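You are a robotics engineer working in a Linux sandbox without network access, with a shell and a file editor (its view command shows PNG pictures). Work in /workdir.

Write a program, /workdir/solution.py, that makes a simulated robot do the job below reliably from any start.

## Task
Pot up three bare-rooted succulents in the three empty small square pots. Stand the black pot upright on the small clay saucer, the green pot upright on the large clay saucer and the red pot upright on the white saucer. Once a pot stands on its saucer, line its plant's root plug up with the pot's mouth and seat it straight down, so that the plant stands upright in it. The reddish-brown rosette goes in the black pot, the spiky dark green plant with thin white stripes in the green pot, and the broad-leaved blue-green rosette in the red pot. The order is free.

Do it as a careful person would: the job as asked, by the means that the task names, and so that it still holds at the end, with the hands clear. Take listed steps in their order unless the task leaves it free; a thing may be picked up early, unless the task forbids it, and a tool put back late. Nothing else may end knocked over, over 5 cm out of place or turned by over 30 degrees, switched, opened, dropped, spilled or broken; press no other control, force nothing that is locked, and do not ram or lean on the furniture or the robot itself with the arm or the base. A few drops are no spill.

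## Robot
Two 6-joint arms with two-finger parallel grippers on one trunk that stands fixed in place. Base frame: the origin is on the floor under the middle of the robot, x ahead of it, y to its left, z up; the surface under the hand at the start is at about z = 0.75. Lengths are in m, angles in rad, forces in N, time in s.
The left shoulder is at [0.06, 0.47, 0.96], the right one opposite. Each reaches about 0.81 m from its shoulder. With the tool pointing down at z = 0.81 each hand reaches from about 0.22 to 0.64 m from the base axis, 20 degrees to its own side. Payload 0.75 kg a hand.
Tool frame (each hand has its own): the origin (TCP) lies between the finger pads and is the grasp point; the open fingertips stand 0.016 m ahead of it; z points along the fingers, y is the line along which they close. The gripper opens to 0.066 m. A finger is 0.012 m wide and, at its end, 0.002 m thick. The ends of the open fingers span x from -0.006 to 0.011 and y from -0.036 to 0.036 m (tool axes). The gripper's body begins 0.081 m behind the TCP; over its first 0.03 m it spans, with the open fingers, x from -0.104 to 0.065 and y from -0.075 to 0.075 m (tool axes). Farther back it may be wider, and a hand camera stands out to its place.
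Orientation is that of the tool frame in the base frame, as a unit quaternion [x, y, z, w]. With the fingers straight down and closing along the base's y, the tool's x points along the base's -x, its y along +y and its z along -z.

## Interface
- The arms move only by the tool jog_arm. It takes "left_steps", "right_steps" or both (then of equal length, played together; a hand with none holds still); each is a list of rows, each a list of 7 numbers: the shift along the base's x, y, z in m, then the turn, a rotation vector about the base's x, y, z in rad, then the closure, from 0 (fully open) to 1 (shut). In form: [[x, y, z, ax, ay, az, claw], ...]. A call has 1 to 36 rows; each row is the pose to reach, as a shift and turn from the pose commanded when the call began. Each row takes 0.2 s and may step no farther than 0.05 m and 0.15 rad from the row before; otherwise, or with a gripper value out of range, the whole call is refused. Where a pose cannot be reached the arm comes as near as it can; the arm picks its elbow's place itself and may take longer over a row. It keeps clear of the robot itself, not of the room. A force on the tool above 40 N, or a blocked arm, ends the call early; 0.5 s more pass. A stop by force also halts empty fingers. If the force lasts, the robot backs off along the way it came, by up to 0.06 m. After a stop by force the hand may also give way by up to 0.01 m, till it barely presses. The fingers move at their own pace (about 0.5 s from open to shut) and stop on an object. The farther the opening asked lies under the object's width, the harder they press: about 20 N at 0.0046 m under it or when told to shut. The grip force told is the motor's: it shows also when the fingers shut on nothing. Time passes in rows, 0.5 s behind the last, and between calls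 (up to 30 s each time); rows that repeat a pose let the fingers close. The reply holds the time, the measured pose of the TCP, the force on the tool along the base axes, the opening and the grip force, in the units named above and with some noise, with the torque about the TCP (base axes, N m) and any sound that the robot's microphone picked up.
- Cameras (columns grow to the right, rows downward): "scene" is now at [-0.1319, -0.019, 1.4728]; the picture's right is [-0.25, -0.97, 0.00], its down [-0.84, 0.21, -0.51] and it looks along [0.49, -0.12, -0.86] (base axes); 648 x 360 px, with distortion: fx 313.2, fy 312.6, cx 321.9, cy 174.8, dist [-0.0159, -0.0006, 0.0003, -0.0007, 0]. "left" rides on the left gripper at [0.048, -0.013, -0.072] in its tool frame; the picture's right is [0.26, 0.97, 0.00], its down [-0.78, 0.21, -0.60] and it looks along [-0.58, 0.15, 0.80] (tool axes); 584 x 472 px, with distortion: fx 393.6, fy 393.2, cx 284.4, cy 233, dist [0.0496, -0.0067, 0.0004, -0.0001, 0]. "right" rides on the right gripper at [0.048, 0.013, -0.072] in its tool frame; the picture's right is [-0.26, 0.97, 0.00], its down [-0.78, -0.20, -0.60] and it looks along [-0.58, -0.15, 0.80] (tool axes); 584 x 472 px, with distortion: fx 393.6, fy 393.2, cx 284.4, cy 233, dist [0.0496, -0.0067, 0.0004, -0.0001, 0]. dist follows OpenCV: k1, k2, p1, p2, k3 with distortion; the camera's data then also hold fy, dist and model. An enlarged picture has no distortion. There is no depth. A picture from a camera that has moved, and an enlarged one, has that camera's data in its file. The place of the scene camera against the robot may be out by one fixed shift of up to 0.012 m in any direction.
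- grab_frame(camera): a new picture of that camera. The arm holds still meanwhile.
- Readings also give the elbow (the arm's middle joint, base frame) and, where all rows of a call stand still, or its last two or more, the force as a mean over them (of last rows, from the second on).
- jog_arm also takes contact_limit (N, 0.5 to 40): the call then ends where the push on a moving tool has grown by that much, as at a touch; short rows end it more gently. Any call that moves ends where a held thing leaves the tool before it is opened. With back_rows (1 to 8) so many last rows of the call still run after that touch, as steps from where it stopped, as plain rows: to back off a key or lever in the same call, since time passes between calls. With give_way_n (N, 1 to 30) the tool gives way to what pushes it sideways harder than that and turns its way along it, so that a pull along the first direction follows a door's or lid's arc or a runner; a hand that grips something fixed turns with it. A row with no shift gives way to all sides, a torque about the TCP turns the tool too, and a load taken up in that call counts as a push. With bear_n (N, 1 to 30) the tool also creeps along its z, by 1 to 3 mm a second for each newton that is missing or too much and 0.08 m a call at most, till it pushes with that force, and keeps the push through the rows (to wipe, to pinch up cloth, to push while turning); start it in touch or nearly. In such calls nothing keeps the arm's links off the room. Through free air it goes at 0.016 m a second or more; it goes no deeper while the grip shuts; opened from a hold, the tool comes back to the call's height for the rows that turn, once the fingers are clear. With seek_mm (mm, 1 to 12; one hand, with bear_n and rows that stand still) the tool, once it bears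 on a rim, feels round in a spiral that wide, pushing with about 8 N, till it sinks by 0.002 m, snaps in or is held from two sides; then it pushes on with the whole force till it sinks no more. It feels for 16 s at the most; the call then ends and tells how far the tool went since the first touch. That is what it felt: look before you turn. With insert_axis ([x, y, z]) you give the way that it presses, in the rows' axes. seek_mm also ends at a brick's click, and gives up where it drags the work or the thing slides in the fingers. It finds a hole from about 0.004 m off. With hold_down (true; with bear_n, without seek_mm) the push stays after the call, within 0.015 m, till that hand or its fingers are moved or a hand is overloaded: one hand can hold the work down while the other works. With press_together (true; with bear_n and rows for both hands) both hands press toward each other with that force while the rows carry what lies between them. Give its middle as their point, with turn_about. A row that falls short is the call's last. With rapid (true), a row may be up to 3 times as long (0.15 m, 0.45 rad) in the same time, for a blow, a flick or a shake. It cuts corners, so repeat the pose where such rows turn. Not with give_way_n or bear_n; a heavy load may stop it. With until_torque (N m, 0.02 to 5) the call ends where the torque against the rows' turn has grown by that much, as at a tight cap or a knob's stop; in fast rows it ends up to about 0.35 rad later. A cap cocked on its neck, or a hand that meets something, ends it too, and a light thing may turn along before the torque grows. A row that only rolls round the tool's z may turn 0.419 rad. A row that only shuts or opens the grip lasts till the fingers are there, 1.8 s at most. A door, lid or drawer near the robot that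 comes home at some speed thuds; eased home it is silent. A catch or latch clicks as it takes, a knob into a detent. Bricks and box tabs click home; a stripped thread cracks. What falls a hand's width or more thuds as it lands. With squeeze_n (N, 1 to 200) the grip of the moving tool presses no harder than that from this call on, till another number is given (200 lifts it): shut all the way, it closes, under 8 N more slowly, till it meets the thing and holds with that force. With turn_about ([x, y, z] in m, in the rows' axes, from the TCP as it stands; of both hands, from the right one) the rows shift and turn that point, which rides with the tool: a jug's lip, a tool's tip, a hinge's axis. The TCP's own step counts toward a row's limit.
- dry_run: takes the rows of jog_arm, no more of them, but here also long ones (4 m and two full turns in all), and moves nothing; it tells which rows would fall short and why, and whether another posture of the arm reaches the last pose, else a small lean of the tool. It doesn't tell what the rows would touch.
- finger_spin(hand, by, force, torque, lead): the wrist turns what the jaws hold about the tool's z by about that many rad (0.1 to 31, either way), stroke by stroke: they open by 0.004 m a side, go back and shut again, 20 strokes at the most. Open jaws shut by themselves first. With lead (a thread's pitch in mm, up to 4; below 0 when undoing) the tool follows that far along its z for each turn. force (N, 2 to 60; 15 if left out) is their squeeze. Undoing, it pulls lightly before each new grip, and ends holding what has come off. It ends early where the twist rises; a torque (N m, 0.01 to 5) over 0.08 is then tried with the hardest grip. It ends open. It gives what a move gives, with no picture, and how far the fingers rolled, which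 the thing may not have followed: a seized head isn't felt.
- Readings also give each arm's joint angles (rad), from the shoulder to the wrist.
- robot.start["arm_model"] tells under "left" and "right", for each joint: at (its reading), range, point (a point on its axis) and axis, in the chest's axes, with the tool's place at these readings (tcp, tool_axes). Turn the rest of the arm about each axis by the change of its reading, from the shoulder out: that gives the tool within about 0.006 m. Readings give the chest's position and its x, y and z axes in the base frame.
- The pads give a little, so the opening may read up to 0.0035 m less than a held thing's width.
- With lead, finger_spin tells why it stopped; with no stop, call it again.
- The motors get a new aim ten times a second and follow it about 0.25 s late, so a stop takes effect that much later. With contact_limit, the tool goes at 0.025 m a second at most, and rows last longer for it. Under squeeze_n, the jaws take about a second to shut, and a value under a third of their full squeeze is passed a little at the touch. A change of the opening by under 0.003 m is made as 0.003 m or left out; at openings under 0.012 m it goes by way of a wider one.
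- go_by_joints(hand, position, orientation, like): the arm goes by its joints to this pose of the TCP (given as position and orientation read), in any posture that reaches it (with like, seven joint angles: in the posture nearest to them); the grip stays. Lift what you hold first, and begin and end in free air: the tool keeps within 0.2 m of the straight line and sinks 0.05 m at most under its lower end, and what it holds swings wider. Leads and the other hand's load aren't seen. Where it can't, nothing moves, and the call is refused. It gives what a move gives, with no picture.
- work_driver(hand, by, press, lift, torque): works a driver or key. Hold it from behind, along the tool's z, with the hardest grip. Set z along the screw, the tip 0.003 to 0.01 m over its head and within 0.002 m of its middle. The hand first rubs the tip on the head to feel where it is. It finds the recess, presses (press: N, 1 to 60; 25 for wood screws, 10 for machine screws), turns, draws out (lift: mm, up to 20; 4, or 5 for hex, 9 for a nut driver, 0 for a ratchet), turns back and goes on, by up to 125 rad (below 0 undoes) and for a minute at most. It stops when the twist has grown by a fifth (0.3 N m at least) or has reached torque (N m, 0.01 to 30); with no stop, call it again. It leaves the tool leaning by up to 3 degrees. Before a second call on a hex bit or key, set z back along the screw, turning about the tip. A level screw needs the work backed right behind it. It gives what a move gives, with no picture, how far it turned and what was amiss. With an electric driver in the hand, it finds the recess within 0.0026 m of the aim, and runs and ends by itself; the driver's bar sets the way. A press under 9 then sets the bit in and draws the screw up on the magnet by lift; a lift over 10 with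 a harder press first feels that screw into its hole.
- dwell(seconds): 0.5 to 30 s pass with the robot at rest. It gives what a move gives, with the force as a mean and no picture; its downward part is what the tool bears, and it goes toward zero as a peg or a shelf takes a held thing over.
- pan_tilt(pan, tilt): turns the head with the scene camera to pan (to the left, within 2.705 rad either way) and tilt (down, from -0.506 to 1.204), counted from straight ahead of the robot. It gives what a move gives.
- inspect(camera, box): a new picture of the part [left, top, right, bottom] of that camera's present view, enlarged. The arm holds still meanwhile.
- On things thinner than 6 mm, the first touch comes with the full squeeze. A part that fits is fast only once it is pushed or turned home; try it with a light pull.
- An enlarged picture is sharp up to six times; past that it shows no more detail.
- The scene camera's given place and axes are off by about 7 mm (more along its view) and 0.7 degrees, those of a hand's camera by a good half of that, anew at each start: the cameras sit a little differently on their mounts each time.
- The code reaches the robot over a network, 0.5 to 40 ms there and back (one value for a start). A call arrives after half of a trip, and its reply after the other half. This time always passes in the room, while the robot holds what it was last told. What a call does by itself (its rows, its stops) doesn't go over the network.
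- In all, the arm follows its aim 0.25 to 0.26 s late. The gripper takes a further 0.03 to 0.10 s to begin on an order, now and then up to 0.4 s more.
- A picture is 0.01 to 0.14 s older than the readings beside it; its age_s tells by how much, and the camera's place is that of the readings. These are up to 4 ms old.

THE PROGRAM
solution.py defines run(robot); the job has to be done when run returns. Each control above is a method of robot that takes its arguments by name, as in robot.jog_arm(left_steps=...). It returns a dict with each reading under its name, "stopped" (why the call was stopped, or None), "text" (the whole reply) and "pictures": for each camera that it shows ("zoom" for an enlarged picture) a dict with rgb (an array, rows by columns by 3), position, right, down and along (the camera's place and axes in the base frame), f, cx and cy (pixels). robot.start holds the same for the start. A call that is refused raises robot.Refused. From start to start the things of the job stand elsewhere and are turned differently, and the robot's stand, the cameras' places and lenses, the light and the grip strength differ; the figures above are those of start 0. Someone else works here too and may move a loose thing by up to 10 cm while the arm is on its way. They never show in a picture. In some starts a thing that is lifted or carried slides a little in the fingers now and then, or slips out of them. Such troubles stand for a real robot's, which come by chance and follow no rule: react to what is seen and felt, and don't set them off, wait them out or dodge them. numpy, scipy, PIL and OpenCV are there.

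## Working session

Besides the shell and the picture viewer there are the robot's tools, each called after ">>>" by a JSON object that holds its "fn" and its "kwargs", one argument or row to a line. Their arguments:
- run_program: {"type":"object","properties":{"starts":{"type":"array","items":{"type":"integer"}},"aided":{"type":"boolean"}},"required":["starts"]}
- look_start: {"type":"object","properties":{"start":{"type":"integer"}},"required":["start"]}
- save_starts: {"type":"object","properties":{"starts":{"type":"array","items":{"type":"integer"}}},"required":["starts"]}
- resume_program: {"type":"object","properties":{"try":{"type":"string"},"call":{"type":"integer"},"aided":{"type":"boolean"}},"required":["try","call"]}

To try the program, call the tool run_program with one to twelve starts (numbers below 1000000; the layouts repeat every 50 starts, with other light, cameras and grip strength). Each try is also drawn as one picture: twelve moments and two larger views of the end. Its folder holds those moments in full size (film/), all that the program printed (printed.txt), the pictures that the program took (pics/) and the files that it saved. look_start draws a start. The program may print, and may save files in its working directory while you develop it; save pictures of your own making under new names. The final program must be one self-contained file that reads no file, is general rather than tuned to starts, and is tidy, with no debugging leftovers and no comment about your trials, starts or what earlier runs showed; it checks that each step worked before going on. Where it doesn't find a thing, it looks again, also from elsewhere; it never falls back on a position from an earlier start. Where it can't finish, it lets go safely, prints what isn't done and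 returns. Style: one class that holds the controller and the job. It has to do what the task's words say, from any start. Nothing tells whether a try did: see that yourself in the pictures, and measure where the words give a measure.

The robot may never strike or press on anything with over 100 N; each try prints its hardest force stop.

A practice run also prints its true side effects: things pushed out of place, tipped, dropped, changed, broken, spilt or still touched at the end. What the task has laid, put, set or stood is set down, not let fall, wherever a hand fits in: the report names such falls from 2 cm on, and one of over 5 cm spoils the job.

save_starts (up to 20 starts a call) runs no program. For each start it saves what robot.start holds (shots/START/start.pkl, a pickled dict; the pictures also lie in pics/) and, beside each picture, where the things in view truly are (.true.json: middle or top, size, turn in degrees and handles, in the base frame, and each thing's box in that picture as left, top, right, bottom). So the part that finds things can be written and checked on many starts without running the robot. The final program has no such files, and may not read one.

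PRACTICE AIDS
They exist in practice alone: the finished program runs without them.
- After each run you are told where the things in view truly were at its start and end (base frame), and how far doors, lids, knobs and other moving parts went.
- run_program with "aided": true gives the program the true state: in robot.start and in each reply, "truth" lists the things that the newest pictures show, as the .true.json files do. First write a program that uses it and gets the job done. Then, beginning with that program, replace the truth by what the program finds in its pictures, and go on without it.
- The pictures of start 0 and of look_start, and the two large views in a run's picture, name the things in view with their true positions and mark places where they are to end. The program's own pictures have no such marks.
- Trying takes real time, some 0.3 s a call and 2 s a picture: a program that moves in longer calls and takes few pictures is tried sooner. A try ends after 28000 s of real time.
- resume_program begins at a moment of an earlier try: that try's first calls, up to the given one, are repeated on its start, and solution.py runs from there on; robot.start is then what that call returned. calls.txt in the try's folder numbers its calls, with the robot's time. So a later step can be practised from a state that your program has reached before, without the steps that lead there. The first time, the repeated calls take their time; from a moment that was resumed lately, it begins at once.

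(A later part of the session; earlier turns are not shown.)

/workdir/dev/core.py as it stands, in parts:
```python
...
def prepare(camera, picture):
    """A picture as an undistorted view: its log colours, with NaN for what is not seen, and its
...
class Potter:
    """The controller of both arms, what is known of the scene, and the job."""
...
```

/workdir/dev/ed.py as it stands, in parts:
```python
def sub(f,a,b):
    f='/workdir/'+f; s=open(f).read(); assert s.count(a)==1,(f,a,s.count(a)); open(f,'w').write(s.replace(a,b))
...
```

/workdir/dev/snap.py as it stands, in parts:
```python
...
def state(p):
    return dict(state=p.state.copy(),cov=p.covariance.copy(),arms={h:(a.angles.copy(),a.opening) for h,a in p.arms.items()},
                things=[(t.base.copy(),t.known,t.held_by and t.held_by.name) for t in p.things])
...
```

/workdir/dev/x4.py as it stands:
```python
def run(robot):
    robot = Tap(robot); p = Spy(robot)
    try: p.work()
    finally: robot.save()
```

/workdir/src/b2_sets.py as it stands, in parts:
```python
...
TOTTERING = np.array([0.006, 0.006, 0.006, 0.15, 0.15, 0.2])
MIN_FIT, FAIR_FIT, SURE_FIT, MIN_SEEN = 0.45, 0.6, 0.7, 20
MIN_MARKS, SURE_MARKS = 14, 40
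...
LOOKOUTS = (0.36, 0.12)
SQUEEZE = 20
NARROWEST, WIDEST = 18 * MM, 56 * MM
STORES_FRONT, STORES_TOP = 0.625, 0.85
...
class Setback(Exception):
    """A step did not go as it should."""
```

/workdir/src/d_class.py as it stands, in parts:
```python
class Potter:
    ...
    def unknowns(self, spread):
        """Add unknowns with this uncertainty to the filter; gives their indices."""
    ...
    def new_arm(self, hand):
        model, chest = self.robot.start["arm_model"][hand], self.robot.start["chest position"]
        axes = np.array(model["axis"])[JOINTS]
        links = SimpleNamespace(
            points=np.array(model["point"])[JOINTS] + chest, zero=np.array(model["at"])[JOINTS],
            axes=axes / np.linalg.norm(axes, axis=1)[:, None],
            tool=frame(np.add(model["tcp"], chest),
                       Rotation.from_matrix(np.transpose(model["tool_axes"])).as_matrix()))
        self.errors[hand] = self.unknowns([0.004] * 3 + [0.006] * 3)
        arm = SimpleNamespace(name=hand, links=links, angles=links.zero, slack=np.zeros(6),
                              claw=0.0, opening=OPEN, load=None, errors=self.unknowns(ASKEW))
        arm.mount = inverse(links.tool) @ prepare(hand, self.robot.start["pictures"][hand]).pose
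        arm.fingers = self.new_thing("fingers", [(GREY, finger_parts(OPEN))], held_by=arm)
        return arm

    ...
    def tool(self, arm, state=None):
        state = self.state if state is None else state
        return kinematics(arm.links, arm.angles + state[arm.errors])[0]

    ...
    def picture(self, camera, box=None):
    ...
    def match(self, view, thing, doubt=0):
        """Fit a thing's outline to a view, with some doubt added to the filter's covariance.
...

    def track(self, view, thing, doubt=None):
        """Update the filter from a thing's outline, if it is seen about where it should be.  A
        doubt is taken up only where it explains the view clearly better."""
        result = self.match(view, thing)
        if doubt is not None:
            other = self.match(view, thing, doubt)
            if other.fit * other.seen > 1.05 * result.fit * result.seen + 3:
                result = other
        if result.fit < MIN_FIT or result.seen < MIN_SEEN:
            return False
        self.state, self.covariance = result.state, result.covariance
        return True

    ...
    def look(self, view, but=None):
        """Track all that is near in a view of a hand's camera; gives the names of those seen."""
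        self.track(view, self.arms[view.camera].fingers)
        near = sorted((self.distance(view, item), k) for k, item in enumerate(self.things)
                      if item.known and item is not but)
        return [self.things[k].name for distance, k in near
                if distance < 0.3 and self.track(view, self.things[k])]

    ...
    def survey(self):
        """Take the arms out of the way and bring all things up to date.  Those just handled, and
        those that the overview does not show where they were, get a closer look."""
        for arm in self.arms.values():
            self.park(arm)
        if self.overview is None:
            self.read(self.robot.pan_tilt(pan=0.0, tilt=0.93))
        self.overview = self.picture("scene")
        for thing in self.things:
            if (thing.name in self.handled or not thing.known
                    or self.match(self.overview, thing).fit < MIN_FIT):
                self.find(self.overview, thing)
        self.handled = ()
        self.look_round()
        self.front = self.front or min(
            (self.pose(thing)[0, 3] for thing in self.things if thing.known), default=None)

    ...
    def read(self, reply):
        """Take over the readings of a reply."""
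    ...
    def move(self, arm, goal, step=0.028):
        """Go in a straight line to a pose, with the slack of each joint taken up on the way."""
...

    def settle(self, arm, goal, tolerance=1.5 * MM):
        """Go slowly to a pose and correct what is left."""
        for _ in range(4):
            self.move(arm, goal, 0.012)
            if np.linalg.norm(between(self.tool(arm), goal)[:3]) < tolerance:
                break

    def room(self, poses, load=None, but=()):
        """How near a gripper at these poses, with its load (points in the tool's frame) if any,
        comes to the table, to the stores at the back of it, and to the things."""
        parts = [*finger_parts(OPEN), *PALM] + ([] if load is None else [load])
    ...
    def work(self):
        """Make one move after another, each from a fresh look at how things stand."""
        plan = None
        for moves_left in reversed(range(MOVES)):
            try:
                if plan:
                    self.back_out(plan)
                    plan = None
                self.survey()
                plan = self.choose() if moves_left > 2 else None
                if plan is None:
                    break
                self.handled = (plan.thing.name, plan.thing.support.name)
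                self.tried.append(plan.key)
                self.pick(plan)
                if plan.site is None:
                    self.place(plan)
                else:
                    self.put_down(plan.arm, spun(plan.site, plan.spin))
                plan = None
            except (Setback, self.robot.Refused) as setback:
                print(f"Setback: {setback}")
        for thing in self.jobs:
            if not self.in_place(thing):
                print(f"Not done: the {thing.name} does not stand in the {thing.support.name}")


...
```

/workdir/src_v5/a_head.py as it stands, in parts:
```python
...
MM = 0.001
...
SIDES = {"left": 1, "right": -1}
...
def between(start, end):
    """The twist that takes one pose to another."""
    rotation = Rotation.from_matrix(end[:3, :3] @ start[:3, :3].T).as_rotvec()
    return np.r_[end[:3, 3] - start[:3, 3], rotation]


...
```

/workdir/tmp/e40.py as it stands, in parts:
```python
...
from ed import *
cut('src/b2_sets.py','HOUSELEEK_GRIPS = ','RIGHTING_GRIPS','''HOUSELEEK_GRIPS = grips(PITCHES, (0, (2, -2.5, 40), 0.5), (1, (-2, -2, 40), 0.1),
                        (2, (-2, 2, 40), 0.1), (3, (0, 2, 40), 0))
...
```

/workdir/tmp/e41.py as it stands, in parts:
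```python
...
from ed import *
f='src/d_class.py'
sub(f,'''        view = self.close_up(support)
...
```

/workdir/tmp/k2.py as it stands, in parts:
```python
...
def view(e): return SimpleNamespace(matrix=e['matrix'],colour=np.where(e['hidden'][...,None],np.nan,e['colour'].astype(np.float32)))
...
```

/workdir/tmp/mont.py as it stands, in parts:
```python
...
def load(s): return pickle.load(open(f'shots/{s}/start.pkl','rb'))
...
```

```bash
cd /workdir; ls shots | wc -l; ls runs | wc -l; cat > tmp/t50.py <<'E'
import glob,re,numpy as np
rows=[]
for f in sorted(glob.glob('runs/0[34]*/log.txt')):
    fits={'left':[], 'right':[]}
    for l in open(f):
        m=re.match(r'\d+\s+(left|right) \d+ fingers (\d+) ([\d.]+)',l)
        if m and int(m[2])>55: fits[m[1]].append(float(m[3]))
    for h,v in fits.items():
        if v: rows.append((np.median(v), v[0], min(v), max(v), len(v), f.split('/')[1], h))
rows.sort()
for r in rows[:14]: print('med %.2f first %.2f min %.2f max %.2f n %d'%r[:5], *r[5:])
print(len(rows)); a=np.array([r[:4] for r in rows]); print(np.percentile(a,[2,10,25,50,75],axis=0).round(2))
E
python3 tmp/t50.py; cat dev/fake.py; sed -n 1,60p tmp/t31.py; ls shots | tr '\n' ' '
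```

```text
30
181
med 0.41 first 0.62 min 0.33 max 0.62 n 8 039_start152 left
med 0.45 first 0.53 min 0.39 max 0.53 n 13 044_start202 right
med 0.53 first 0.79 min 0.33 max 0.79 n 12 041_start162 right
med 0.55 first 0.84 min 0.47 max 0.84 n 13 043_start175 right
med 0.55 first 0.76 min 0.32 max 0.76 n 12 042_start166 right
med 0.57 first 0.64 min 0.33 max 0.71 n 32 032_start112 right
med 0.59 first 0.91 min 0.43 max 0.91 n 16 039_start160 right
med 0.61 first 0.62 min 0.57 max 0.73 n 8 039_start161 left
med 0.69 first 0.81 min 0.50 max 0.81 n 18 032_start118 right
med 0.71 first 0.72 min 0.68 max 0.76 n 4 044_start201 left
med 0.73 first 0.79 min 0.51 max 0.79 n 8 032_start117 right
med 0.76 first 0.73 min 0.08 max 0.97 n 10 044_start204 right
med 0.76 first 0.78 min 0.52 max 0.95 n 13 042_start163 left
med 0.76 first 0.84 min 0.63 max 0.88 n 8 039_start154 left
93
[[0.52 0.61 0.33 0.7 ]
 [0.71 0.74 0.46 0.85]
 [0.82 0.81 0.57 0.97]
 [0.92 0.91 0.7  1.  ]
 [0.96 0.97 0.83 1.  ]]
"""python3 dev/fake.py RUN... : plays the recorded replies to the present code (as long as the kinds of call agree); log in tmp/fake/RUN/log.txt"""
import sys,glob,pickle,os
sys.path.insert(0,'/workdir/dev')
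from core import *
class End(Exception): pass
class Fake:
    class Refused(Exception): pass
    def __init__(s,run):
        s.start,s.rec=pickle.load(open(run+'/tap.pkl','rb')); s.k=0
    def __getattr__(s,name):
        def call(**kw):
            # skip or repeat moves so that pictures stay in step
            if s.k>=len(s.rec): raise End('end')
            while s.rec[s.k][0]!=name:
                if name=='jog_arm' and s.last: return s.last
                if s.rec[s.k][0]=='jog_arm' or s.rec[s.k][0]=='inspect': s.k+=1
                else: raise End('%s at %d, recorded %s'%(name,s.k+1,s.rec[s.k][0]))
                if s.k>=len(s.rec): raise End('end')
            r=dict(s.rec[s.k][2]); s.k+=1
            if r.get('pictures'): r['pictures']={k:dict(p,rgb=cv2.imdecode(p['rgb'],1)) for k,p in r['pictures'].items()}
            if name=='jog_arm': s.last=r
            return r
        return call
if __name__=='__main__':
  for run in sorted(sum([glob.glob('/workdir/runs/'+a) for a in sys.argv[1:]],[])):
    d='/workdir/tmp/fake/'+os.path.basename(run); os.makedirs(d,exist_ok=True); os.chdir(d)
    f=Fake(run); f.last=None; p=Spy(Tap(f))
    try: p.work(); print(run,'ended',f.k,len(f.rec))
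    except End as e: print(run,e,f.k,len(f.rec))
import sys,glob,re,collections,numpy as np
D=collections.defaultdict(list); F=collections.defaultdict(list)
for run in sorted(sum([glob.glob('/workdir/runs/'+a) for a in sys.argv[1:]],[])):
    ins=False; best={}
    try: L=open(run+'/log.txt').read().split('\n')
    except: continue
    for l in L:
        if 'SURVEY' in l: ins=True; best={}; bad={}
        elif 'FOUND' in l:
            ins=False
            for k,v in best.items(): D[k].append((*v,run[-12:]))
            for k,v in bad.items(): F[k].append((*v,run[-12:]))
        elif ins:
            m=re.match(r'(\d+) +scene (\d+) (.*?) (\d+) (\S+) \[(\S+) (\S+) (\S+)\|(\S+)\|t(\d+)/(\d+)',l)
            if not m: continue
            k=m[3]; seen,fit=int(m[4]),float(m[5]); ok=np.hypot(float(m[6]),float(m[7]))<22 and int(m[10])<20 and int(m[11])<10 and abs(float(m[9]))<12
            if int(m[11])>=10: continue
            if ok: best[k]=max(best.get(k,(0,0,0)),(fit,seen,int(m[2])))
            elif fit>=.45: bad[k]=max(bad.get(k,(0,0,0)),(fit,seen,int(m[2]),int(m[10])))
for k in D:
    a=sorted(D[k]); print(k,len(a),'true fit p0,5,50',np.percentile([x[0] for x in a],[0,5,50]),'seen',np.percentile([x[1] for x in a],[0,5,50]),a[:3]); print('     false',sorted(F[k])[::-1][:6])
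0 1 10 11 12 13 14 15 16 17 18 19 2 20 21 22 23 24 25 26 27 28 29 3 4 5 6 7 8 9 
```

```bash
cd /workdir; cat > tmp/t51.py <<'E'
import sys,glob,pickle,os
sys.path.insert(0,'/workdir/dev')
from core import *
class R: 
    Refused=Exception
def calib(p,view,arm,shifts):
    best=None; s0=p.state.copy(); out=[]
    for d in shifts:
        p.state=s0.copy(); p.state[p.errors[arm.name][:3]]=d
        r=p.match(view,arm.fingers); out.append((r.fit,r.seen,r.state[p.errors[arm.name]].copy()))
    p.state=s0
    return out
seen=set(); res=[]
for run in sorted(glob.glob('runs/0[34]*/tap.pkl'))[int(sys.argv[1])::2]:
    st=run.split('/')[1].split('start')[1]
    start,rec=pickle.load(open(run,'rb'))
    r=R(); r.start=start; p=Potter(r)
    for h,arm in p.arms.items():
        views=[prepare(h,start['pictures'][h])]
        for name,kw,q in rec:
            if name=='grab_frame' and kw['camera']==h and q[h+'_gripper_width']>0.064 and len(views)<2:
                pic=q['pictures'][h]; views.append(prepare(h,dict(pic,rgb=cv2.imdecode(pic['rgb'],1))))
        line_=run.split('/')[1]+' '+h[0]
        for v in views:
            v.pose=arm.mount
            o=calib(p,v,arm,[np.array(z)*1e-3*arm.mount[:3,2] for z in (0,-8,8,-15,15)])
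            b=max(o,key=lambda e:e[0])
            e=arm.mount[:3,:3].T@b[2][:3]*1e3
            line_+='  | '+' '.join('%.2f'%x[0] for x in o)+' [%5.1f %5.1f %5.1f]'%tuple(e)
        print(line_,flush=True)
E
export OMP_NUM_THREADS=1; python3 dev/mk.py dev/x4.py; (python3 tmp/t51.py 0 > tmp/o0.txt & python3 tmp/t51.py 1 > tmp/o1.txt; wait); cat tmp/o0.txt tmp/o1.txt | sort | wc -l;  cat tmp/o0.txt tmp/o1.txt | sort | awk '$4<0.75 || ($14!="" && $0 ~ /\] +\| 0\.[0-6]/)' | cut -c1-170
```

```text
0Traceback (most recent call last):
  File "/workdir/tmp/t51.py", line 21, in <module>
    if name=='grab_frame' and kw['camera']==h and q[h+'_gripper_width']>0.064 and len(views)<2:
                                                  ~^^^^^^^^^^^^^^^^^^^^
KeyError: 'left_gripper_width'
Traceback (most recent call last):
  File "/workdir/tmp/t51.py", line 21, in <module>
    if name=='grab_frame' and kw['camera']==h and q[h+'_gripper_width']>0.064 and len(views)<2:
                                                  ~^^^^^^^^^^^^^^^^^^^^
KeyError: 'left_gripper_width'
```

```bash
cd /workdir; sed -i "s/ and q\[h+'_gripper_width'\]>0.064//" tmp/t51.py; export OMP_NUM_THREADS=1; (python3 tmp/t51.py 0 > tmp/o0.txt & python3 tmp/t51.py 1 > tmp/o1.txt; wait); cat tmp/o0.txt tmp/o1.txt | sort > tmp/o.txt; wc -l tmp/o.txt; python3 - <<'E'
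import re,numpy as np
E=[];F=[]
for l in open('/workdir/tmp/o.txt'):
    parts=l.split('|')[1:]
    f=[[float(x) for x in re.findall(r'-?[\d.]+',p)] for p in parts]
    b=max(f,key=lambda a:max(a[:5])); E.append(b[5:]); F.append(max(f[0][:5]))
    bad=max(f[0][:5])<0.7 or any(np.linalg.norm(np.subtract(a[5:],b[5:]))>2 or max(a[:5])-a[0]>0.1 for a in f)
    if bad: print(l.rstrip())
E=np.array(E); print(E.mean(0),E.std(0),np.abs(E).max(0)); print(np.percentile(F,[0,2,10,25,50]))
E
```

```text
148 tmp/o.txt
032_start112 r  | 0.88 0.87 0.88 0.44 0.88 [ -3.2   4.2   4.2]  | 0.64 0.62 0.64 0.63 0.64 [  0.2   5.3  -7.8]
032_start117 r  | 0.96 0.94 0.97 0.93 0.90 [  2.2   4.6   3.1]  | 0.79 0.76 0.82 0.78 0.90 [ -0.3   2.5  10.8]
032_start118 r  | 1.00 1.00 1.00 1.00 1.00 [  0.1   7.5   6.9]  | 0.81 0.80 0.92 0.72 0.90 [  0.3   7.5   6.8]
035_start118 r  | 1.00 1.00 1.00 1.00 1.00 [  0.1   7.5   6.9]  | 0.63 0.48 0.71 0.55 0.71 [ -2.0   6.1  14.1]
036_start102 l  | 0.97 0.97 0.97 0.54 0.98 [  0.1   2.7   4.5]  | 0.49 0.44 0.56 0.46 0.58 [ -2.4  -3.1  18.0]
036_start104 l  | 1.00 1.00 1.00 0.75 1.00 [  6.4   0.8   6.5]  | 0.62 0.57 0.62 0.50 0.67 [  3.0  -2.1  16.1]
036_start108 l  | 0.97 0.97 0.94 0.99 0.84 [  2.2   1.6  -5.6]  | 0.73 0.71 0.73 0.70 0.73 [  4.0   0.1   2.1]
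036_start108 r  | 0.99 0.97 0.91 0.96 0.87 [ -1.1   1.2  -6.6]  | 0.87 0.73 0.82 0.70 0.83 [ -3.0  -0.6   1.0]
037_start105 r  | 1.00 0.73 1.00 1.00 1.00 [  1.5   4.6   6.7]  | 0.60 0.40 0.58 0.41 0.65 [ -0.6   1.6  15.7]
037_start106 r  | 0.98 0.98 0.98 0.58 0.99 [ -4.2   0.2   4.7]  | 0.59 0.46 0.59 0.42 0.61 [ -6.0  -1.1  12.7]
037_start114 r  | 0.99 0.99 0.99 0.97 0.99 [  3.6   4.7   0.1]  | 0.69 0.52 0.61 0.38 0.62 [  1.5   2.6   7.3]
037_start115 r  | 0.98 0.98 0.98 0.58 0.98 [  1.3   1.0   6.3]  | 0.64 0.47 0.75 0.39 0.76 [  4.2  -3.7  18.7]
037_start117 r  | 0.96 0.94 0.97 0.93 0.90 [  2.2   4.6   3.1]  | 0.69 0.45 0.71 0.52 0.68 [  0.0   3.8   9.7]
037_start123 l  | 0.98 0.96 0.95 0.94 0.79 [ -1.1   0.7  -2.5]  | 0.60 0.57 0.60 0.57 0.61 [ -2.1  -5.1  15.9]
038_start108 l  | 0.97 0.97 0.94 0.99 0.84 [  2.2   1.6  -5.6]  | 0.57 0.60 0.65 0.57 0.66 [ -0.3  -4.3   8.4]
039_start152 l  | 0.98 0.96 0.99 0.73 0.77 [  1.0   5.6  -0.2]  | 0.62 0.70 0.63 0.70 0.61 [ -2.3   7.4 -13.2]
039_start161 l  | 0.95 0.62 0.95 0.58 0.95 [ -0.9   1.8   8.1]  | 0.70 0.60 0.89 0.60 0.90 [  1.4   0.3  14.8]
039_start161 r  | 0.94 0.69 0.94 0.67 0.94 [  4.6   2.6   6.8]  | 0.84 0.57 0.84 0.57 0.84 [  5.8   3.1   3.6]
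041_start162 r  | 0.93 0.93 0.93 0.65 0.96 [  2.6   3.4   8.4]  | 0.79 0.55 0.78 0.42 0.77 [  4.1   4.6   3.4]
042_start166 r  | 0.93 0.58 0.94 0.41 0.92 [ -5.2   3.0   6.7]  | 0.78 0.76 0.78 0.50 0.75 [ -2.1   4.5  -5.5]
042_start172 r  | 1.00 0.98 1.00 0.97 0.97 [ -1.2   5.2  -4.3]  | 0.90 0.88 0.90 0.88 0.90 [ -3.5   2.8   4.1]
044_start201 l  | 0.94 0.90 0.94 0.88 0.85 [ -2.9   3.7  -1.0]  | 0.72 0.72 0.72 0.73 0.49 [ -3.5   4.3  -3.7]
044_start202 r  | 0.95 0.45 0.95 0.44 0.95 [ -1.5   1.9  16.1]  | 0.53 0.55 1.00 0.49 1.00 [ -1.5   2.0  16.2]
[-0.12364865  3.59054054  2.62635135] [2.4989555  2.28790409 4.4921758 ] [ 7.5  8.2 16.2]
[0.87   0.8894 0.94   0.96   0.98  ]
```

```bash
cd /workdir; cat > tmp/t52.py <<'E'
import glob,re,numpy as np
rows=[]
for f in sorted(glob.glob('runs/03[89]*/log.txt')+glob.glob('runs/04*/log.txt')):
    for l in open(f):
        m=re.match(r'(\d+)\s+move (\w+) \[(.*?)\] err \[(.*?)\] w (\S+)',l)
        if m:
            d=np.array(m[3].split(),float); e=np.array(m[4].split(),float)
            rows.append((np.linalg.norm(e[:3]),np.linalg.norm(d),e[2],np.linalg.norm(e[3:]),f.split('/')[1],m[1],d,m[5]))
rows.sort(key=lambda r:-r[0])
s=[r for r in rows if r[1]<70]
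print(len(s),np.percentile([r[0] for r in s],[50,90,99,99.7]))
for r in s[:32]: print('%.1f d %.0f z %.1f rot %.1f'%r[:4],*r[4:])
s=[r for r in rows if r[1]>=70]
print(len(s),np.percentile([r[0] for r in s],[50,90,99,99.7]))
E
python3 tmp/t52.py
```

```text
2941 [ 1.45945195  3.24037035  6.47441107 13.07979097]
25.6 d 40 z -20.4 rot 110.4 043_start176 125 [-39.6   2.8   0.1] 40.3
20.4 d 8 z -20.1 rot 1.7 039_start159 225 [0.  0.  7.7] 34.7
18.3 d 61 z 18.1 rot 1.5 039_start159 226 [ 13.3 -56.2  20.1] 34.7
15.8 d 37 z -14.0 rot 1.8 044_start203 123 [-0.8 -2.  37.4] 66.0
15.2 d 20 z 5.9 rot 51.2 043_start176 131 [ -8.8 -10.2 -14.2] 40.3
15.0 d 15 z -12.0 rot 2.2 044_start203 169 [ 0.  0. 15.] 46.0
13.4 d 19 z 0.3 rot 88.2 043_start176 128 [-14.3  -6.  -11.2] 40.3
13.2 d 47 z 10.3 rot 2.3 044_start202 52 [  1.4   1.3 -47.1] 66.0
13.1 d 13 z 10.1 rot 2.2 044_start202 53 [ -8.2  -0.4 -10.3] 66.0
13.1 d 47 z 10.0 rot 2.1 044_start202 68 [  2.    0.4 -46.9] 66.0
10.8 d 13 z -9.1 rot 1.4 044_start202 69 [ -8.4  -0.4 -10. ] 66.0
10.1 d 19 z 9.7 rot 1.3 043_start176 132 [ -5.2 -13.  -12.9] 40.3
9.6 d 11 z 8.2 rot 1.7 044_start203 121 [ -1.9   0.1 -11.3] 46.3
8.5 d 5 z -8.4 rot 0.8 042_start173 90 [ 1.2  1.7 -4.9] 49.7
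8.4 d 14 z -8.0 rot 1.3 039_start157 224 [  0.2   1.3 -14.3] 29.5
8.1 d 3 z -7.4 rot 0.9 042_start163 200 [ 1.  -1.6 -1.9] 46.8
8.0 d 42 z -7.3 rot 1.4 042_start169 263 [ -0.8   0.3 -41.7] 40.6
7.6 d 30 z -4.8 rot 1.1 044_start203 171 [ 0.  0. 30.] 46.0
7.6 d 3 z 6.6 rot 0.9 039_start157 221 [1.5 0.6 2.8] 29.5
7.3 d 10 z -6.7 rot 0.7 038_start108 237 [-0.8 -2.7 -9.8] 37.1
7.2 d 5 z 5.8 rot 0.8 042_start163 198 [-1.   3.2  3.2] 46.8
7.1 d 67 z -6.1 rot 0.4 044_start179 151 [-16.5 -40.4  51.1] 66.0
7.0 d 5 z -6.2 rot 1.2 042_start170 218 [-1.7 -1.  -4.6] 46.7
7.0 d 67 z 6.8 rot 0.6 044_start201 153 [  0.4 -66.4   4.5] 40.0
6.9 d 8 z 6.3 rot 0.2 039_start158 190 [0.  0.  7.6] 47.1
6.9 d 2 z 6.5 rot 0.7 042_start169 252 [0.  0.  1.5] 40.8
6.8 d 3 z 6.6 rot 0.6 042_start169 205 [-1.   1.7  1.6] 47.2
6.6 d 22 z 4.9 rot 0.7 044_start203 163 [  1.5  -3.9 -21.9] 65.5
6.5 d 16 z -5.3 rot 0.7 042_start172 118 [ -0.5   0.1 -16. ] 45.9
6.5 d 3 z 5.5 rot 0.8 041_start162 153 [0.  0.  2.6] 49.8
6.5 d 38 z 5.0 rot 0.7 042_start163 205 [-10.1 -11.9  34.1] 65.9
6.5 d 38 z 5.3 rot 1.0 039_start158 202 [-15.6 -14.3  31. ] 66.0
866 [ 2.24722051  3.90255569  6.54727722 11.54443176]
```

```bash
cd /workdir; python3 dev/lg.py 039_start159 214 236 m | cut -c1-200; python3 dev/lg.py 044_start203 100 215 m | cut -c1-200; cat runs/044_start203/printed.txt | cut -c1-200
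```

```text
214 R [-11.8 16.9 -41.7] err [-0.9 -1. -1.2 -0.5 0.3 0.3] w 65.9
215 R [0.9 1. 1.2] err [-0.1 0.6 1.5 0.4 -0.1 -0.1] w 65.9
216 R [0.1 -0.6 -1.5] err [0.3 0.3 0. 0.1 -0.1 -0.1] w 65.9
218 GRIP 1.0 35.6
219 R [0. 0. 15.] err [-0.3 -1.1 -1.2 -0.2 -0.1 0.3] w 35.6
220 PLACE HAW right cost 0.77 side 230 pitch 0.45 rel yaw 70 [0.311, 014, 0.817] yaw -98.0 tilt 1 foot 0.764
221 R [0. 0. 60.] err [-0.1 0.3 0.8 -0. -0. -0.1] w 35.6
223 R [154.6 53.5 16.3] err [-5.4 -3.7 -6.8 -0.6 0.4 1.9] w 35.6
225 R [0. 0. 7.7] err [-1.9 -2.8 -20.1 -1.6 0.7 0.1] w 34.7
226 R [13.3 -56.2 20.1] err [0.2 2.8 18.1 1.4 -0.6 -0.2] w 34.7
227 R [-0.2 -2.8 -28.1] err [0.1 -0.3 0. 0.1 -0.1 0.1] w 34.7
230 R [-1.3 0.5 -7.6] err [0.3 -1.4 -1.7 -0.1 0.1 0. ] w 34.7
231 R [-0.3 1.4 1.7] err [0.2 0.8 1. 0.1 -0.1 -0.2] w 34.7
233 R [-0.2 -1.1 -15.2] err [-0.8 0.6 1. 0. -0.1 -0.2] w 34.7
235 R [0.5 -0.6 -41.3] err [-0.3 -0.6 -0.5 0.2 0.1 0. ] w 34.7
236 R [0.3 0.6 -5.5] err [2.1 0.1 0.1 -0.2 -0.3 0.2] w 34.7
236 RELEASE [0.484, 028, 0.816] yaw 135.0 tilt 1 foot 0.762

101 L [0.1 1.7 -7.2] err [0.5 -0.8 0.5 -0. -0.2 -0. ] w 65.5
103 L [0.1 1.2 -22.1] err [-0. -0.5 0.1 0.1 -0.1 0.1] w 65.5
105 GRIP 1.0 46.5
106 L [0. 0. 15.] err [0.2 -0.1 -0.2 -0. 0.1 -0. ] w 46.5
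107 PLACE bP left cost 0.27 side 270 pitch 0.25 rel yaw 15 [0.465, 0.273, 0.805] yaw 78.0 tilt 12 foot 0.771
108 L [0. 0. 30.] err [0.3 -0.2 -0.7 -0. 0.1 -0.1] w 46.5
109 L [-1.1 58.8 0.7] err [0.8 -0.3 2.6 -0.5 -0.1 0.1] w 46.5
110 L [-0.8 0.3 -10.2] err [-0.6 0.7 -0.2 -0.1 -0.1 -0.1] w 46.5
112 L [-26.4 -54.3 -1.8] err [2.1 3.2 -0.4 0.5 -0.3 0. ] w 46.5
113 L [-2.1 -3.2 -9.6] err [0.4 -1.1 1.2 -0.4 -0.1 0. ] w 46.5
115 BACKOUT bP left cost 0.27 side 270 pitch 0.25 rel yaw -0 [0.443, 0.277, 0.816] yaw 63.0 tilt 0 foot 0.787
116 L [0. 0. 14.2] err [-2.9 -1.5 -1.4 -0.1 0.4 0.1] w 46.5
117 L [30.1 -5.3 1.4] err [0.8 -0.7 -1.1 0. 0.2 -0.4] w 46.5
118 L [-0.8 0.7 -18.9] err [0. 0.3 0.6 0.3 0.1 0. ] w 46.5
120 L [-0.6 -1.3 -12.8] err [1.9 -0.1 4.3 -0.2 -0.4 0.1] w 46.5
121 L [-1.9 0.1 -11.3] err [4.9 -0. 8.2 -0.4 -1.7 0.1] w 46.3
121 RELEASE [0.467, 0.27, 0.804] yaw 78.0 tilt 17 foot 0.768
122 GRIP 0 66.0
123 L [-0.8 -2. 37.4] err [-7.4 0. -14. 0.5 1.7 -0.2] w 66.0
123 SURVEY
124 L [0. 0. 10.] err [-0.2 0.1 0.4 -0. 0. 0.1] w 66.0
125 L [-133.8 165.9 171.1] err [1.1 -2.3 2.2 -0. -0.6 -0.2] w 66.0
147 L [-31.3 -77.8 -52.4] err [-0.2 1.6 -0. -0.1 0.1 0.4] w 66.0
149 L [0.2 -241.6 0.1] err [0.9 0.7 -2.2 0.3 0.3 -0.1] w 66.0
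151 L [29. 317.7 47.2] err [-1.7 -2.2 1.6 -0. 0. 0.2] w 66.0
152 R [-27.6 80.1 -53.7] err [1.2 -0.4 0.7 0.2 -0.2 0.2] w 66.0
154 R [28.8 -80. 53.1] err [-1.3 1.5 -0.3 -0.1 -0.1 -0.2] w 66.0
154 FOUND wS[3.1 2.4 0.0|0] lS[1.6 3.2 -0.1|0] sS[0.7 4.4 0.0|0] rP[3.1 1.4 0.4|0] gP[2.5 2.0 0.0|1] bP[4.8 10.2 1.4|4|t6/20] ECH[2.0 1.5 0.1|-0] HAW[2.7 2.1 -0.3|-1] HOU[-70.6 -677.8 -9.0|-32|t0/87]
154 PICK bP left cost 0.12 side 180 pitch 0.05 rel yaw -49 [0.454, 0.269, 0.795] yaw 101.0 tilt 20 foot 0.758
155 L [112.3 -134.7 -147.9] err [-1.2 1.1 -1.3 -0.2 0.6 -0.4] w 66.0
158 L [2.8 -32.6 -31.9] err [-0. 0.7 0.4 0.1 -0.1 -0.1] w 66.0
160 L [1.3 3. -6.8] err [1.2 -0.7 1.7 -0.1 -0.3 0.2] w 66.0
161 L [-1.2 0.7 -1.7] err [-0.4 0.1 -0.8 -0.3 0.2 0.1] w 66.0
163 L [1.5 -3.9 -21.9] err [4.3 0.8 4.9 -0.1 -0.7 -0.2] w 65.5
164 L [-4.3 -0.8 -4.9] err [3.9 0.1 4.5 -0.2 -0.8 0.2] w 65.0
165 L [-3.9 -0.1 -4.5] err [3.1 -0.9 3.9 -0.5 -0.8 -0.1] w 64.5
166 L [-3.1 0.9 -3.9] err [2.8 -0.6 3.9 -0.3 -0.6 0.6] w 64.5
168 GRIP 1.0 46.0
169 L [0. 0. 15.] err [-8.9 0.9 -12. 0.8 2.1 -0. ] w 46.0
170 PLACE bP left cost 0.12 side 180 pitch 0.05 rel yaw -52 [0.439, 0.269, 0.798] yaw 100 tilt 11 foot 0.764
171 L [0. 0. 30.] err [-5.6 2. -4.8 0.4 1. -0.3] w 46.0
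172 L [34.6 44.7 4.8] err [-1.1 -1.4 -1.4 0.3 0.1 0.1] w 46.0
173 L [1.1 1.4 -0.1] err [-0.5 -0.5 -0.3 0.2 0.2 -0.2] w 46.0
175 L [0. 0. 1.9] err [0.8 0.7 1.2 -0. -0.1 0.1] w 46.0
176 L [-29.2 -52.3 -1.2] err [1.2 0.8 2.2 -0.1 -0.4 -0. ] w 46.0
177 L [-1.2 -0.8 -12.2] err [-1. -0.3 -1.4 -0. 0.1 0.2] w 46.0
180 L [-12. 1. -9.5] err [0.7 -0.6 0.1 0.1 -0. -0.4] w 46.0
182 L [-1.3 1. -12.8] err [-0.4 0.5 -0.3 -0. 0.4 0.3] w 46.0
183 L [0.4 -0.5 -5.7] err [-0.6 0.2 -0. 0.1 0.1 0.1] w 46.0
183 RELEASE [0.42, 0.264, 0.787] yaw 151.0 tilt 1 foot 0.758
184 GRIP 0 66.0
185 L [-3.5 1.7 37.3] err [-0.6 -0.4 -1.3 0.1 0.1 0.2] w 66.0
185 PLACED bP left cost 0.12 side 180 pitch 0.05 rel yaw 1 [0.42, 0.264, 0.787] yaw 151.0 tilt 0 foot 0.758
185 SURVEY
186 L [0. 0. 10.] err [0.1 -0. -0.1 -0. -0.1 -0. ] w 66.0
187 L [-85.4 169.1 173. ] err [0.3 -0.9 0.2 0. -0.2 -0.4] w 66.0
201 FOUND wS[3.7 2.3 0|0] lS[2.2 3.1 -0.1|0] sS[1.8 4.3 -0.4|0|t1/0] rP[3.3 1.2 0.6|2] gP[3.0 1.9 0.0|1] bP[2.7 5.0 -0.6|0|t1/0] ECH[2.6 1.4 0.1|-0] HAW[3.2 1.9 -0.4|-1] HOU[-2.2 42.4 29.4|-66|t76/84]
201 PICK HOU left cost 2.91 side 270 pitch 0.70 rel yaw -64 [0.328, 0.284, 0.773] yaw 93.0 tilt 84 foot 0.743
203 L [-29.9 -192.3 -129.2] err [0.4 1.3 -0.1 -0.3 0.4 0.2] w 66.0
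206 L [16. 3.3 -58. ] err [-0.8 -0.2 0.5 0.5 -0.1 -0.1] w 66.0
208 L [4.2 2.3 -9.4] err [0.9 -0.5 0.1 -0.4 -0.1 0. ] w 66.0
210 L [3.5 37.3 -53.3] err [-0.4 -0.9 -0. -0.2 -0.1 -0.1] w 66.0
211 BACKOUT HOU left cost 2.91 side 270 pitch 0.70 rel yaw -60 [0.328, 0.284, 0.773] yaw 93.0 tilt 84 foot 0.743
212 GRIP 0 66.0
213 L [-4.6 -40.1 57.2] err [0.4 1.4 -2. 0.1 0.3 0.1] w 66.0
213 SURVEY
215 L [10.1 189.1 192.7] err [0.2 -2.2 1.1 0.7 0. -0. ] w 66.0
victim reddish rosette
Setback: test drop
Setback: the small clay saucer is not where it was
Setback: the reddish rosette is not where it should be
Setback: the black pot is not where it was
Setback: the black pot is not where it should be
```

```bash
cd /workdir; cp -r src src_v6; python3 - <<'E'
import sys; sys.path.insert(0,'dev')
from ed import *
D='src/d_class.py'; B='src/b2_sets.py'
sub(D,'def track(self, view, thing, doubt=None):','def track(self, view, thing, doubt=None, least=MIN_FIT):')
sub(D,'if result.fit < MIN_FIT or result.seen < MIN_SEEN:','if result.fit < least or result.seen < MIN_SEEN:')
sub(D,'''        self.track(view, self.arms[view.camera].fingers)
''','''        self.track(view, self.arms[view.camera].fingers, least=CLEAR_FIT)
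''')
sub(D,'''        """Track all that is near in a view of a hand's camera; gives the names of those seen."""
''','''        """Track all that is near in a view of a hand's camera; gives the names of those seen.  The
        fingers show how the camera sits on its mount."""
''')
sub(D,'''        if self.overview is None:
            self.read(self.robot.pan_tilt(pan=0.0, tilt=0.93))
''','')
sub(D,'''        plan = None
        for moves_left''','''        for hand in SIDES:
            self.look(self.picture(hand))
        self.read(self.robot.pan_tilt(pan=0.0, tilt=0.93))
        plan = None
        for moves_left''')
sub(D,'''            self.move(arm, goal, 0.012)
            if np.linalg.norm(between(self.tool(arm), goal)[:3]) < tolerance:
                break
''','''            self.move(arm, goal, 0.012)
            miss = np.linalg.norm(between(self.tool(arm), goal)[:3])
            if miss > BLOCKED:
                raise Setback(f"the {arm.name} hand is held up")
            if miss < CLOSE:
                break
''')
sub(D,'def settle(self, arm, goal, tolerance=1.5 * MM):','def settle(self, arm, goal):')
sub(D,'self.errors[hand] = self.unknowns([0.004] * 3 + [0.006] * 3)','self.errors[hand] = self.unknowns([0.005, 0.004, 0.005] + [0.006] * 3)')
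sub(B,'MIN_FIT, FAIR_FIT, SURE_FIT, MIN_SEEN = 0.45, 0.6, 0.7, 20','MIN_FIT, FAIR_FIT, SURE_FIT, CLEAR_FIT, MIN_SEEN = 0.45, 0.6, 0.7, 0.8, 20')
sub(B,'SQUEEZE = 20\n','CLOSE, BLOCKED = 1.5 * MM, 10 * MM\nSQUEEZE = 20\n')
E
grep -n "tolerance\|settle(" src/d_class.py; cat dev/x4.py; python3 dev/mk.py dev/x4.py; cat src/a_head.py
```

```text
458:    def settle(self, arm, goal):
585:            self.settle(arm, backed(self.pose(thing) @ plan.grip, back))
629:        self.settle(arm, goal(rim + 0.006))
632:            self.settle(arm, goal(rim - 0.008))
def run(robot):
    robot = Tap(robot); p = Spy(robot)
    try: p.work()
    finally: robot.save()
"""Pot up three succulents: each pot onto its saucer, then each plant into its pot.

Every thing is known by its shape.  Its outline is matched in the pictures, and one Kalman
filter keeps the poses of the things together with the errors of the cameras and of the arms'
readings, so that each picture corrects all that the next move depends on.

Lengths are in m and angles in rad, but the shapes are written in mm.  A pose is a 4 x 4
matrix; a twist is a shift followed by a rotation vector.
"""
import math
from contextlib import suppress
from itertools import product
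from types import SimpleNamespace

import cv2
import numpy as np
from scipy import ndimage
from scipy.spatial import ConvexHull
from scipy.spatial.transform import Rotation

MM = 0.001
TABLE = 0.75
UP = np.array([0.0, 0.0, 1.0])
SIDES = {"left": 1, "right": -1}
JOINTS = [0, 1, 3, 4, 5, 6]  # the entries of a joint reading that belong to real joints


# ---------------------------------------------------------------------------- geometry

def turn(vector):
    """The matrix of a rotation vector."""
    x, y, z = map(float, vector)
    skew, angle = np.array([[0, -z, y], [z, 0, -x], [-y, x, 0]]), math.hypot(x, y, z) + 1e-12
    return (np.eye(3) + math.sin(angle) / angle * skew
            + 2 * (math.sin(angle / 2) / angle) ** 2 * skew @ skew)


def frame(position, axes=np.eye(3)):
    pose = np.eye(4)
    pose[:3, :3], pose[:3, 3] = axes, position
    return pose


def upright(position, yaw):
    return frame(position, turn(yaw * UP))


def spun(pose, angle):
    """A pose turned about its own z."""
    return pose @ upright([0, 0, 0], angle)


def inverse(pose):
    return frame(-pose[:3, 3] @ pose[:3, :3], pose[:3, :3].T)


def carry(pose, points):
    return points @ pose[:3, :3].T + pose[:3, 3]


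def nudge(pose, twist):
    return frame(pose[:3, 3] + twist[:3], turn(twist[3:]) @ pose[:3, :3])


def shifted(pose, shift):
    return frame(pose[:3, 3] + shift, pose[:3, :3])


def between(start, end):
    """The twist that takes one pose to another."""
    rotation = Rotation.from_matrix(end[:3, :3] @ start[:3, :3].T).as_rotvec()
    return np.r_[end[:3, 3] - start[:3, 3], rotation]


def wrap(angle, period=2 * np.pi):
    return (angle + period / 2) % period - period / 2


def heading(pose):
    """How far a thing, or the line along which a tool closes, is turned about the vertical."""
    return np.arctan2(-pose[0, 1], pose[1, 1])


def lean(pose):
    return np.arccos(np.clip(pose[2, 2], -1, 1))


def pointing(yaw, pitch=0.0):
    """The axes of a tool that points down, leant forward by pitch and then turned by yaw."""
    return turn(yaw * UP) @ turn([0, np.pi - pitch, 0])


def backed(pose, back, aside=0.0, under=0.0):
    """A tool's pose drawn back along its fingers, and shifted along its y and its x."""
    return pose @ frame([under, aside, -back])


def kinematics(links, angles):
    """The tool's pose at these joint angles, and the twist that each joint gives it."""
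    pose, points, axes = np.eye(4), [], []
    for point, axis, angle in zip(links.points, links.axes, angles - links.zero):
        points.append(carry(pose, point))
        axes.append(pose[:3, :3] @ axis)
        rotation = turn(axis * angle)
        pose = pose @ frame(point - rotation @ point, rotation)
    pose = pose @ links.tool
    return pose, np.hstack([np.cross(axes, pose[:3, 3] - points), axes]).T


def joint_angles(links, goal, angles):
    """The joint angles near the given ones that bring the tool closest to a pose."""
    for _ in range(30):
        pose, jacobian = kinematics(links, angles)
        error = between(pose, goal)
        if np.abs(error).max() < 2e-5:
            break
        step = np.linalg.solve(jacobian.T @ jacobian + 2e-5 * np.eye(6), jacobian.T @ error)
        angles = angles + step / max(1, np.abs(step).max() / 0.35)
    return angles


def bearing(links, pose):
    """The direction from an arm's shoulder to a pose."""
    x, y = pose[:2, 3] - links.points[0, :2]
    return np.arctan2(y, x)


def line(links, start, goal, step):
    """The tool's poses along a straight line, eased at both ends.  The tool turns the way
    round that keeps the wrist off its stop."""
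    yaws = [bearing(links, pose) + wrap(heading(pose) - bearing(links, pose))
            for pose in (start, goal)]
    spin = np.r_[0, 0, 0, (yaws[1] - yaws[0]) * UP]
    rest = between(nudge(start, spin), goal)
    count = max(np.linalg.norm(rest[:3]) / step, (abs(spin[5]) + np.linalg.norm(rest[3:])) / 0.1)
    shares = (1 - np.cos(np.linspace(0, np.pi, int(count * np.pi / 2) + 3)[1:])) / 2
    return [nudge(nudge(start, share * spin), share * rest) for share in shares]


def strain(links, goal):
    """How awkward a pose is for an arm; it grows fast towards the end of a joint's range."""
    angles = joint_angles(links, goal, links.zero)
    if np.abs(between(kinematics(links, angles)[0], goal)).max() > MM:
        return np.inf
    _, shoulder, elbow, twist, wrist, roll = wrap(angles)
    margins = np.array([elbow - 0.75, 2.9 - elbow, shoulder + 1.7, 1.2 - shoulder, wrist - 0.2,
                        2.1 - wrist, 1.7 - abs(twist), 3.0 - abs(roll)])
    return np.inf if margins.min() < 0 else np.exp(-margins / 0.15).sum() + 0.02 * abs(roll)
```

>>> {"fn": "run_program", "kwargs": {
  "starts": [202],
  "aided": true
}}

```text
start 202: the program ran to its end; ended at 381 s after 225 calls; force stops 0; side effects: pot black tipped; crassula cream tipped; picture: runs/045_start202/film.png
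truly, at the start (base frame, m): red houseleek nursery pot middle [0.307, 0.126, 0.779], turned 152.0 degrees; pot saucer top [0.449, 0.098, 0.758], turned 60.0 degrees; zebra haworthia nursery pot middle [0.3, -0.112, 0.779], turned 56.0 degrees; clay saucer top [0.485, -0.087, 0.758], turned 29.0 degrees; blue echeveria nursery pot middle [0.333, -0.41, 0.779], turned 18.0 degrees; saucer top [0.519, -0.352, 0.754], turned -160.0 degrees; red houseleek middle [0.293, 0.235, 0.793], turned -174.0 degrees; pot spare top [0.307, 0.126, 0.753], turned 152.0 degrees; zebra haworthia middle [0.308, -0.011, 0.803], turned -70.0 degrees; blue echeveria middle [0.305, -0.272, 0.797], turned -84.0 degrees; pot red top [0.333, -0.41, 0.753], turned 18.0 degrees; plant saucer middle [0.449, 0.098, 0.76], turned 60.0 degrees; clay saucer middle [0.485, -0.087, 0.764], turned 29.0 degrees; white saucer middle [0.519, -0.352, 0.761], turned -160.0 degrees; potting mix tub middle [0.675, 0.035, 0.785], turned -90.0 degrees; metal scoop middle [0.595, 0.25, 0.771], turned 82.0 degrees
truly, at the end (base frame, m): red houseleek nursery pot middle [0.451, 0.096, 0.787], turned -133.0 degrees; pot saucer top [0.449, 0.098, 0.758], turned 60.0 degrees; zebra haworthia nursery pot middle [0.484, -0.087, 0.787], turned 42.0 degrees; clay saucer top [0.485, -0.087, 0.758], turned 29.0 degrees; blue echeveria nursery pot middle [0.512, -0.349, 0.783], turned 26.0 degrees; saucer top [0.519, -0.352, 0.754], turned -160.0 degrees; red houseleek middle [0.451, 0.098, 0.804], turned 137.0 degrees; pot spare top [0.451, 0.096, 0.761], turned -133.0 degrees; zebra haworthia middle [0.482, -0.089, 0.814], turned -138.0 degrees; pot spare top [0.484, -0.087, 0.761], turned 42.0 degrees; blue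 echeveria middle [0.507, -0.346, 0.804], turned -154.0 degrees; pot red top [0.512, -0.349, 0.757], turned 26.0 degrees; white saucer middle [0.519, -0.352, 0.761], turned -160.0 degrees; watering jug middle [0.635, 0.535, 0.822], turned 110.0 degrees; metal scoop middle [0.595, 0.25, 0.771], turned 82.0 degrees
```

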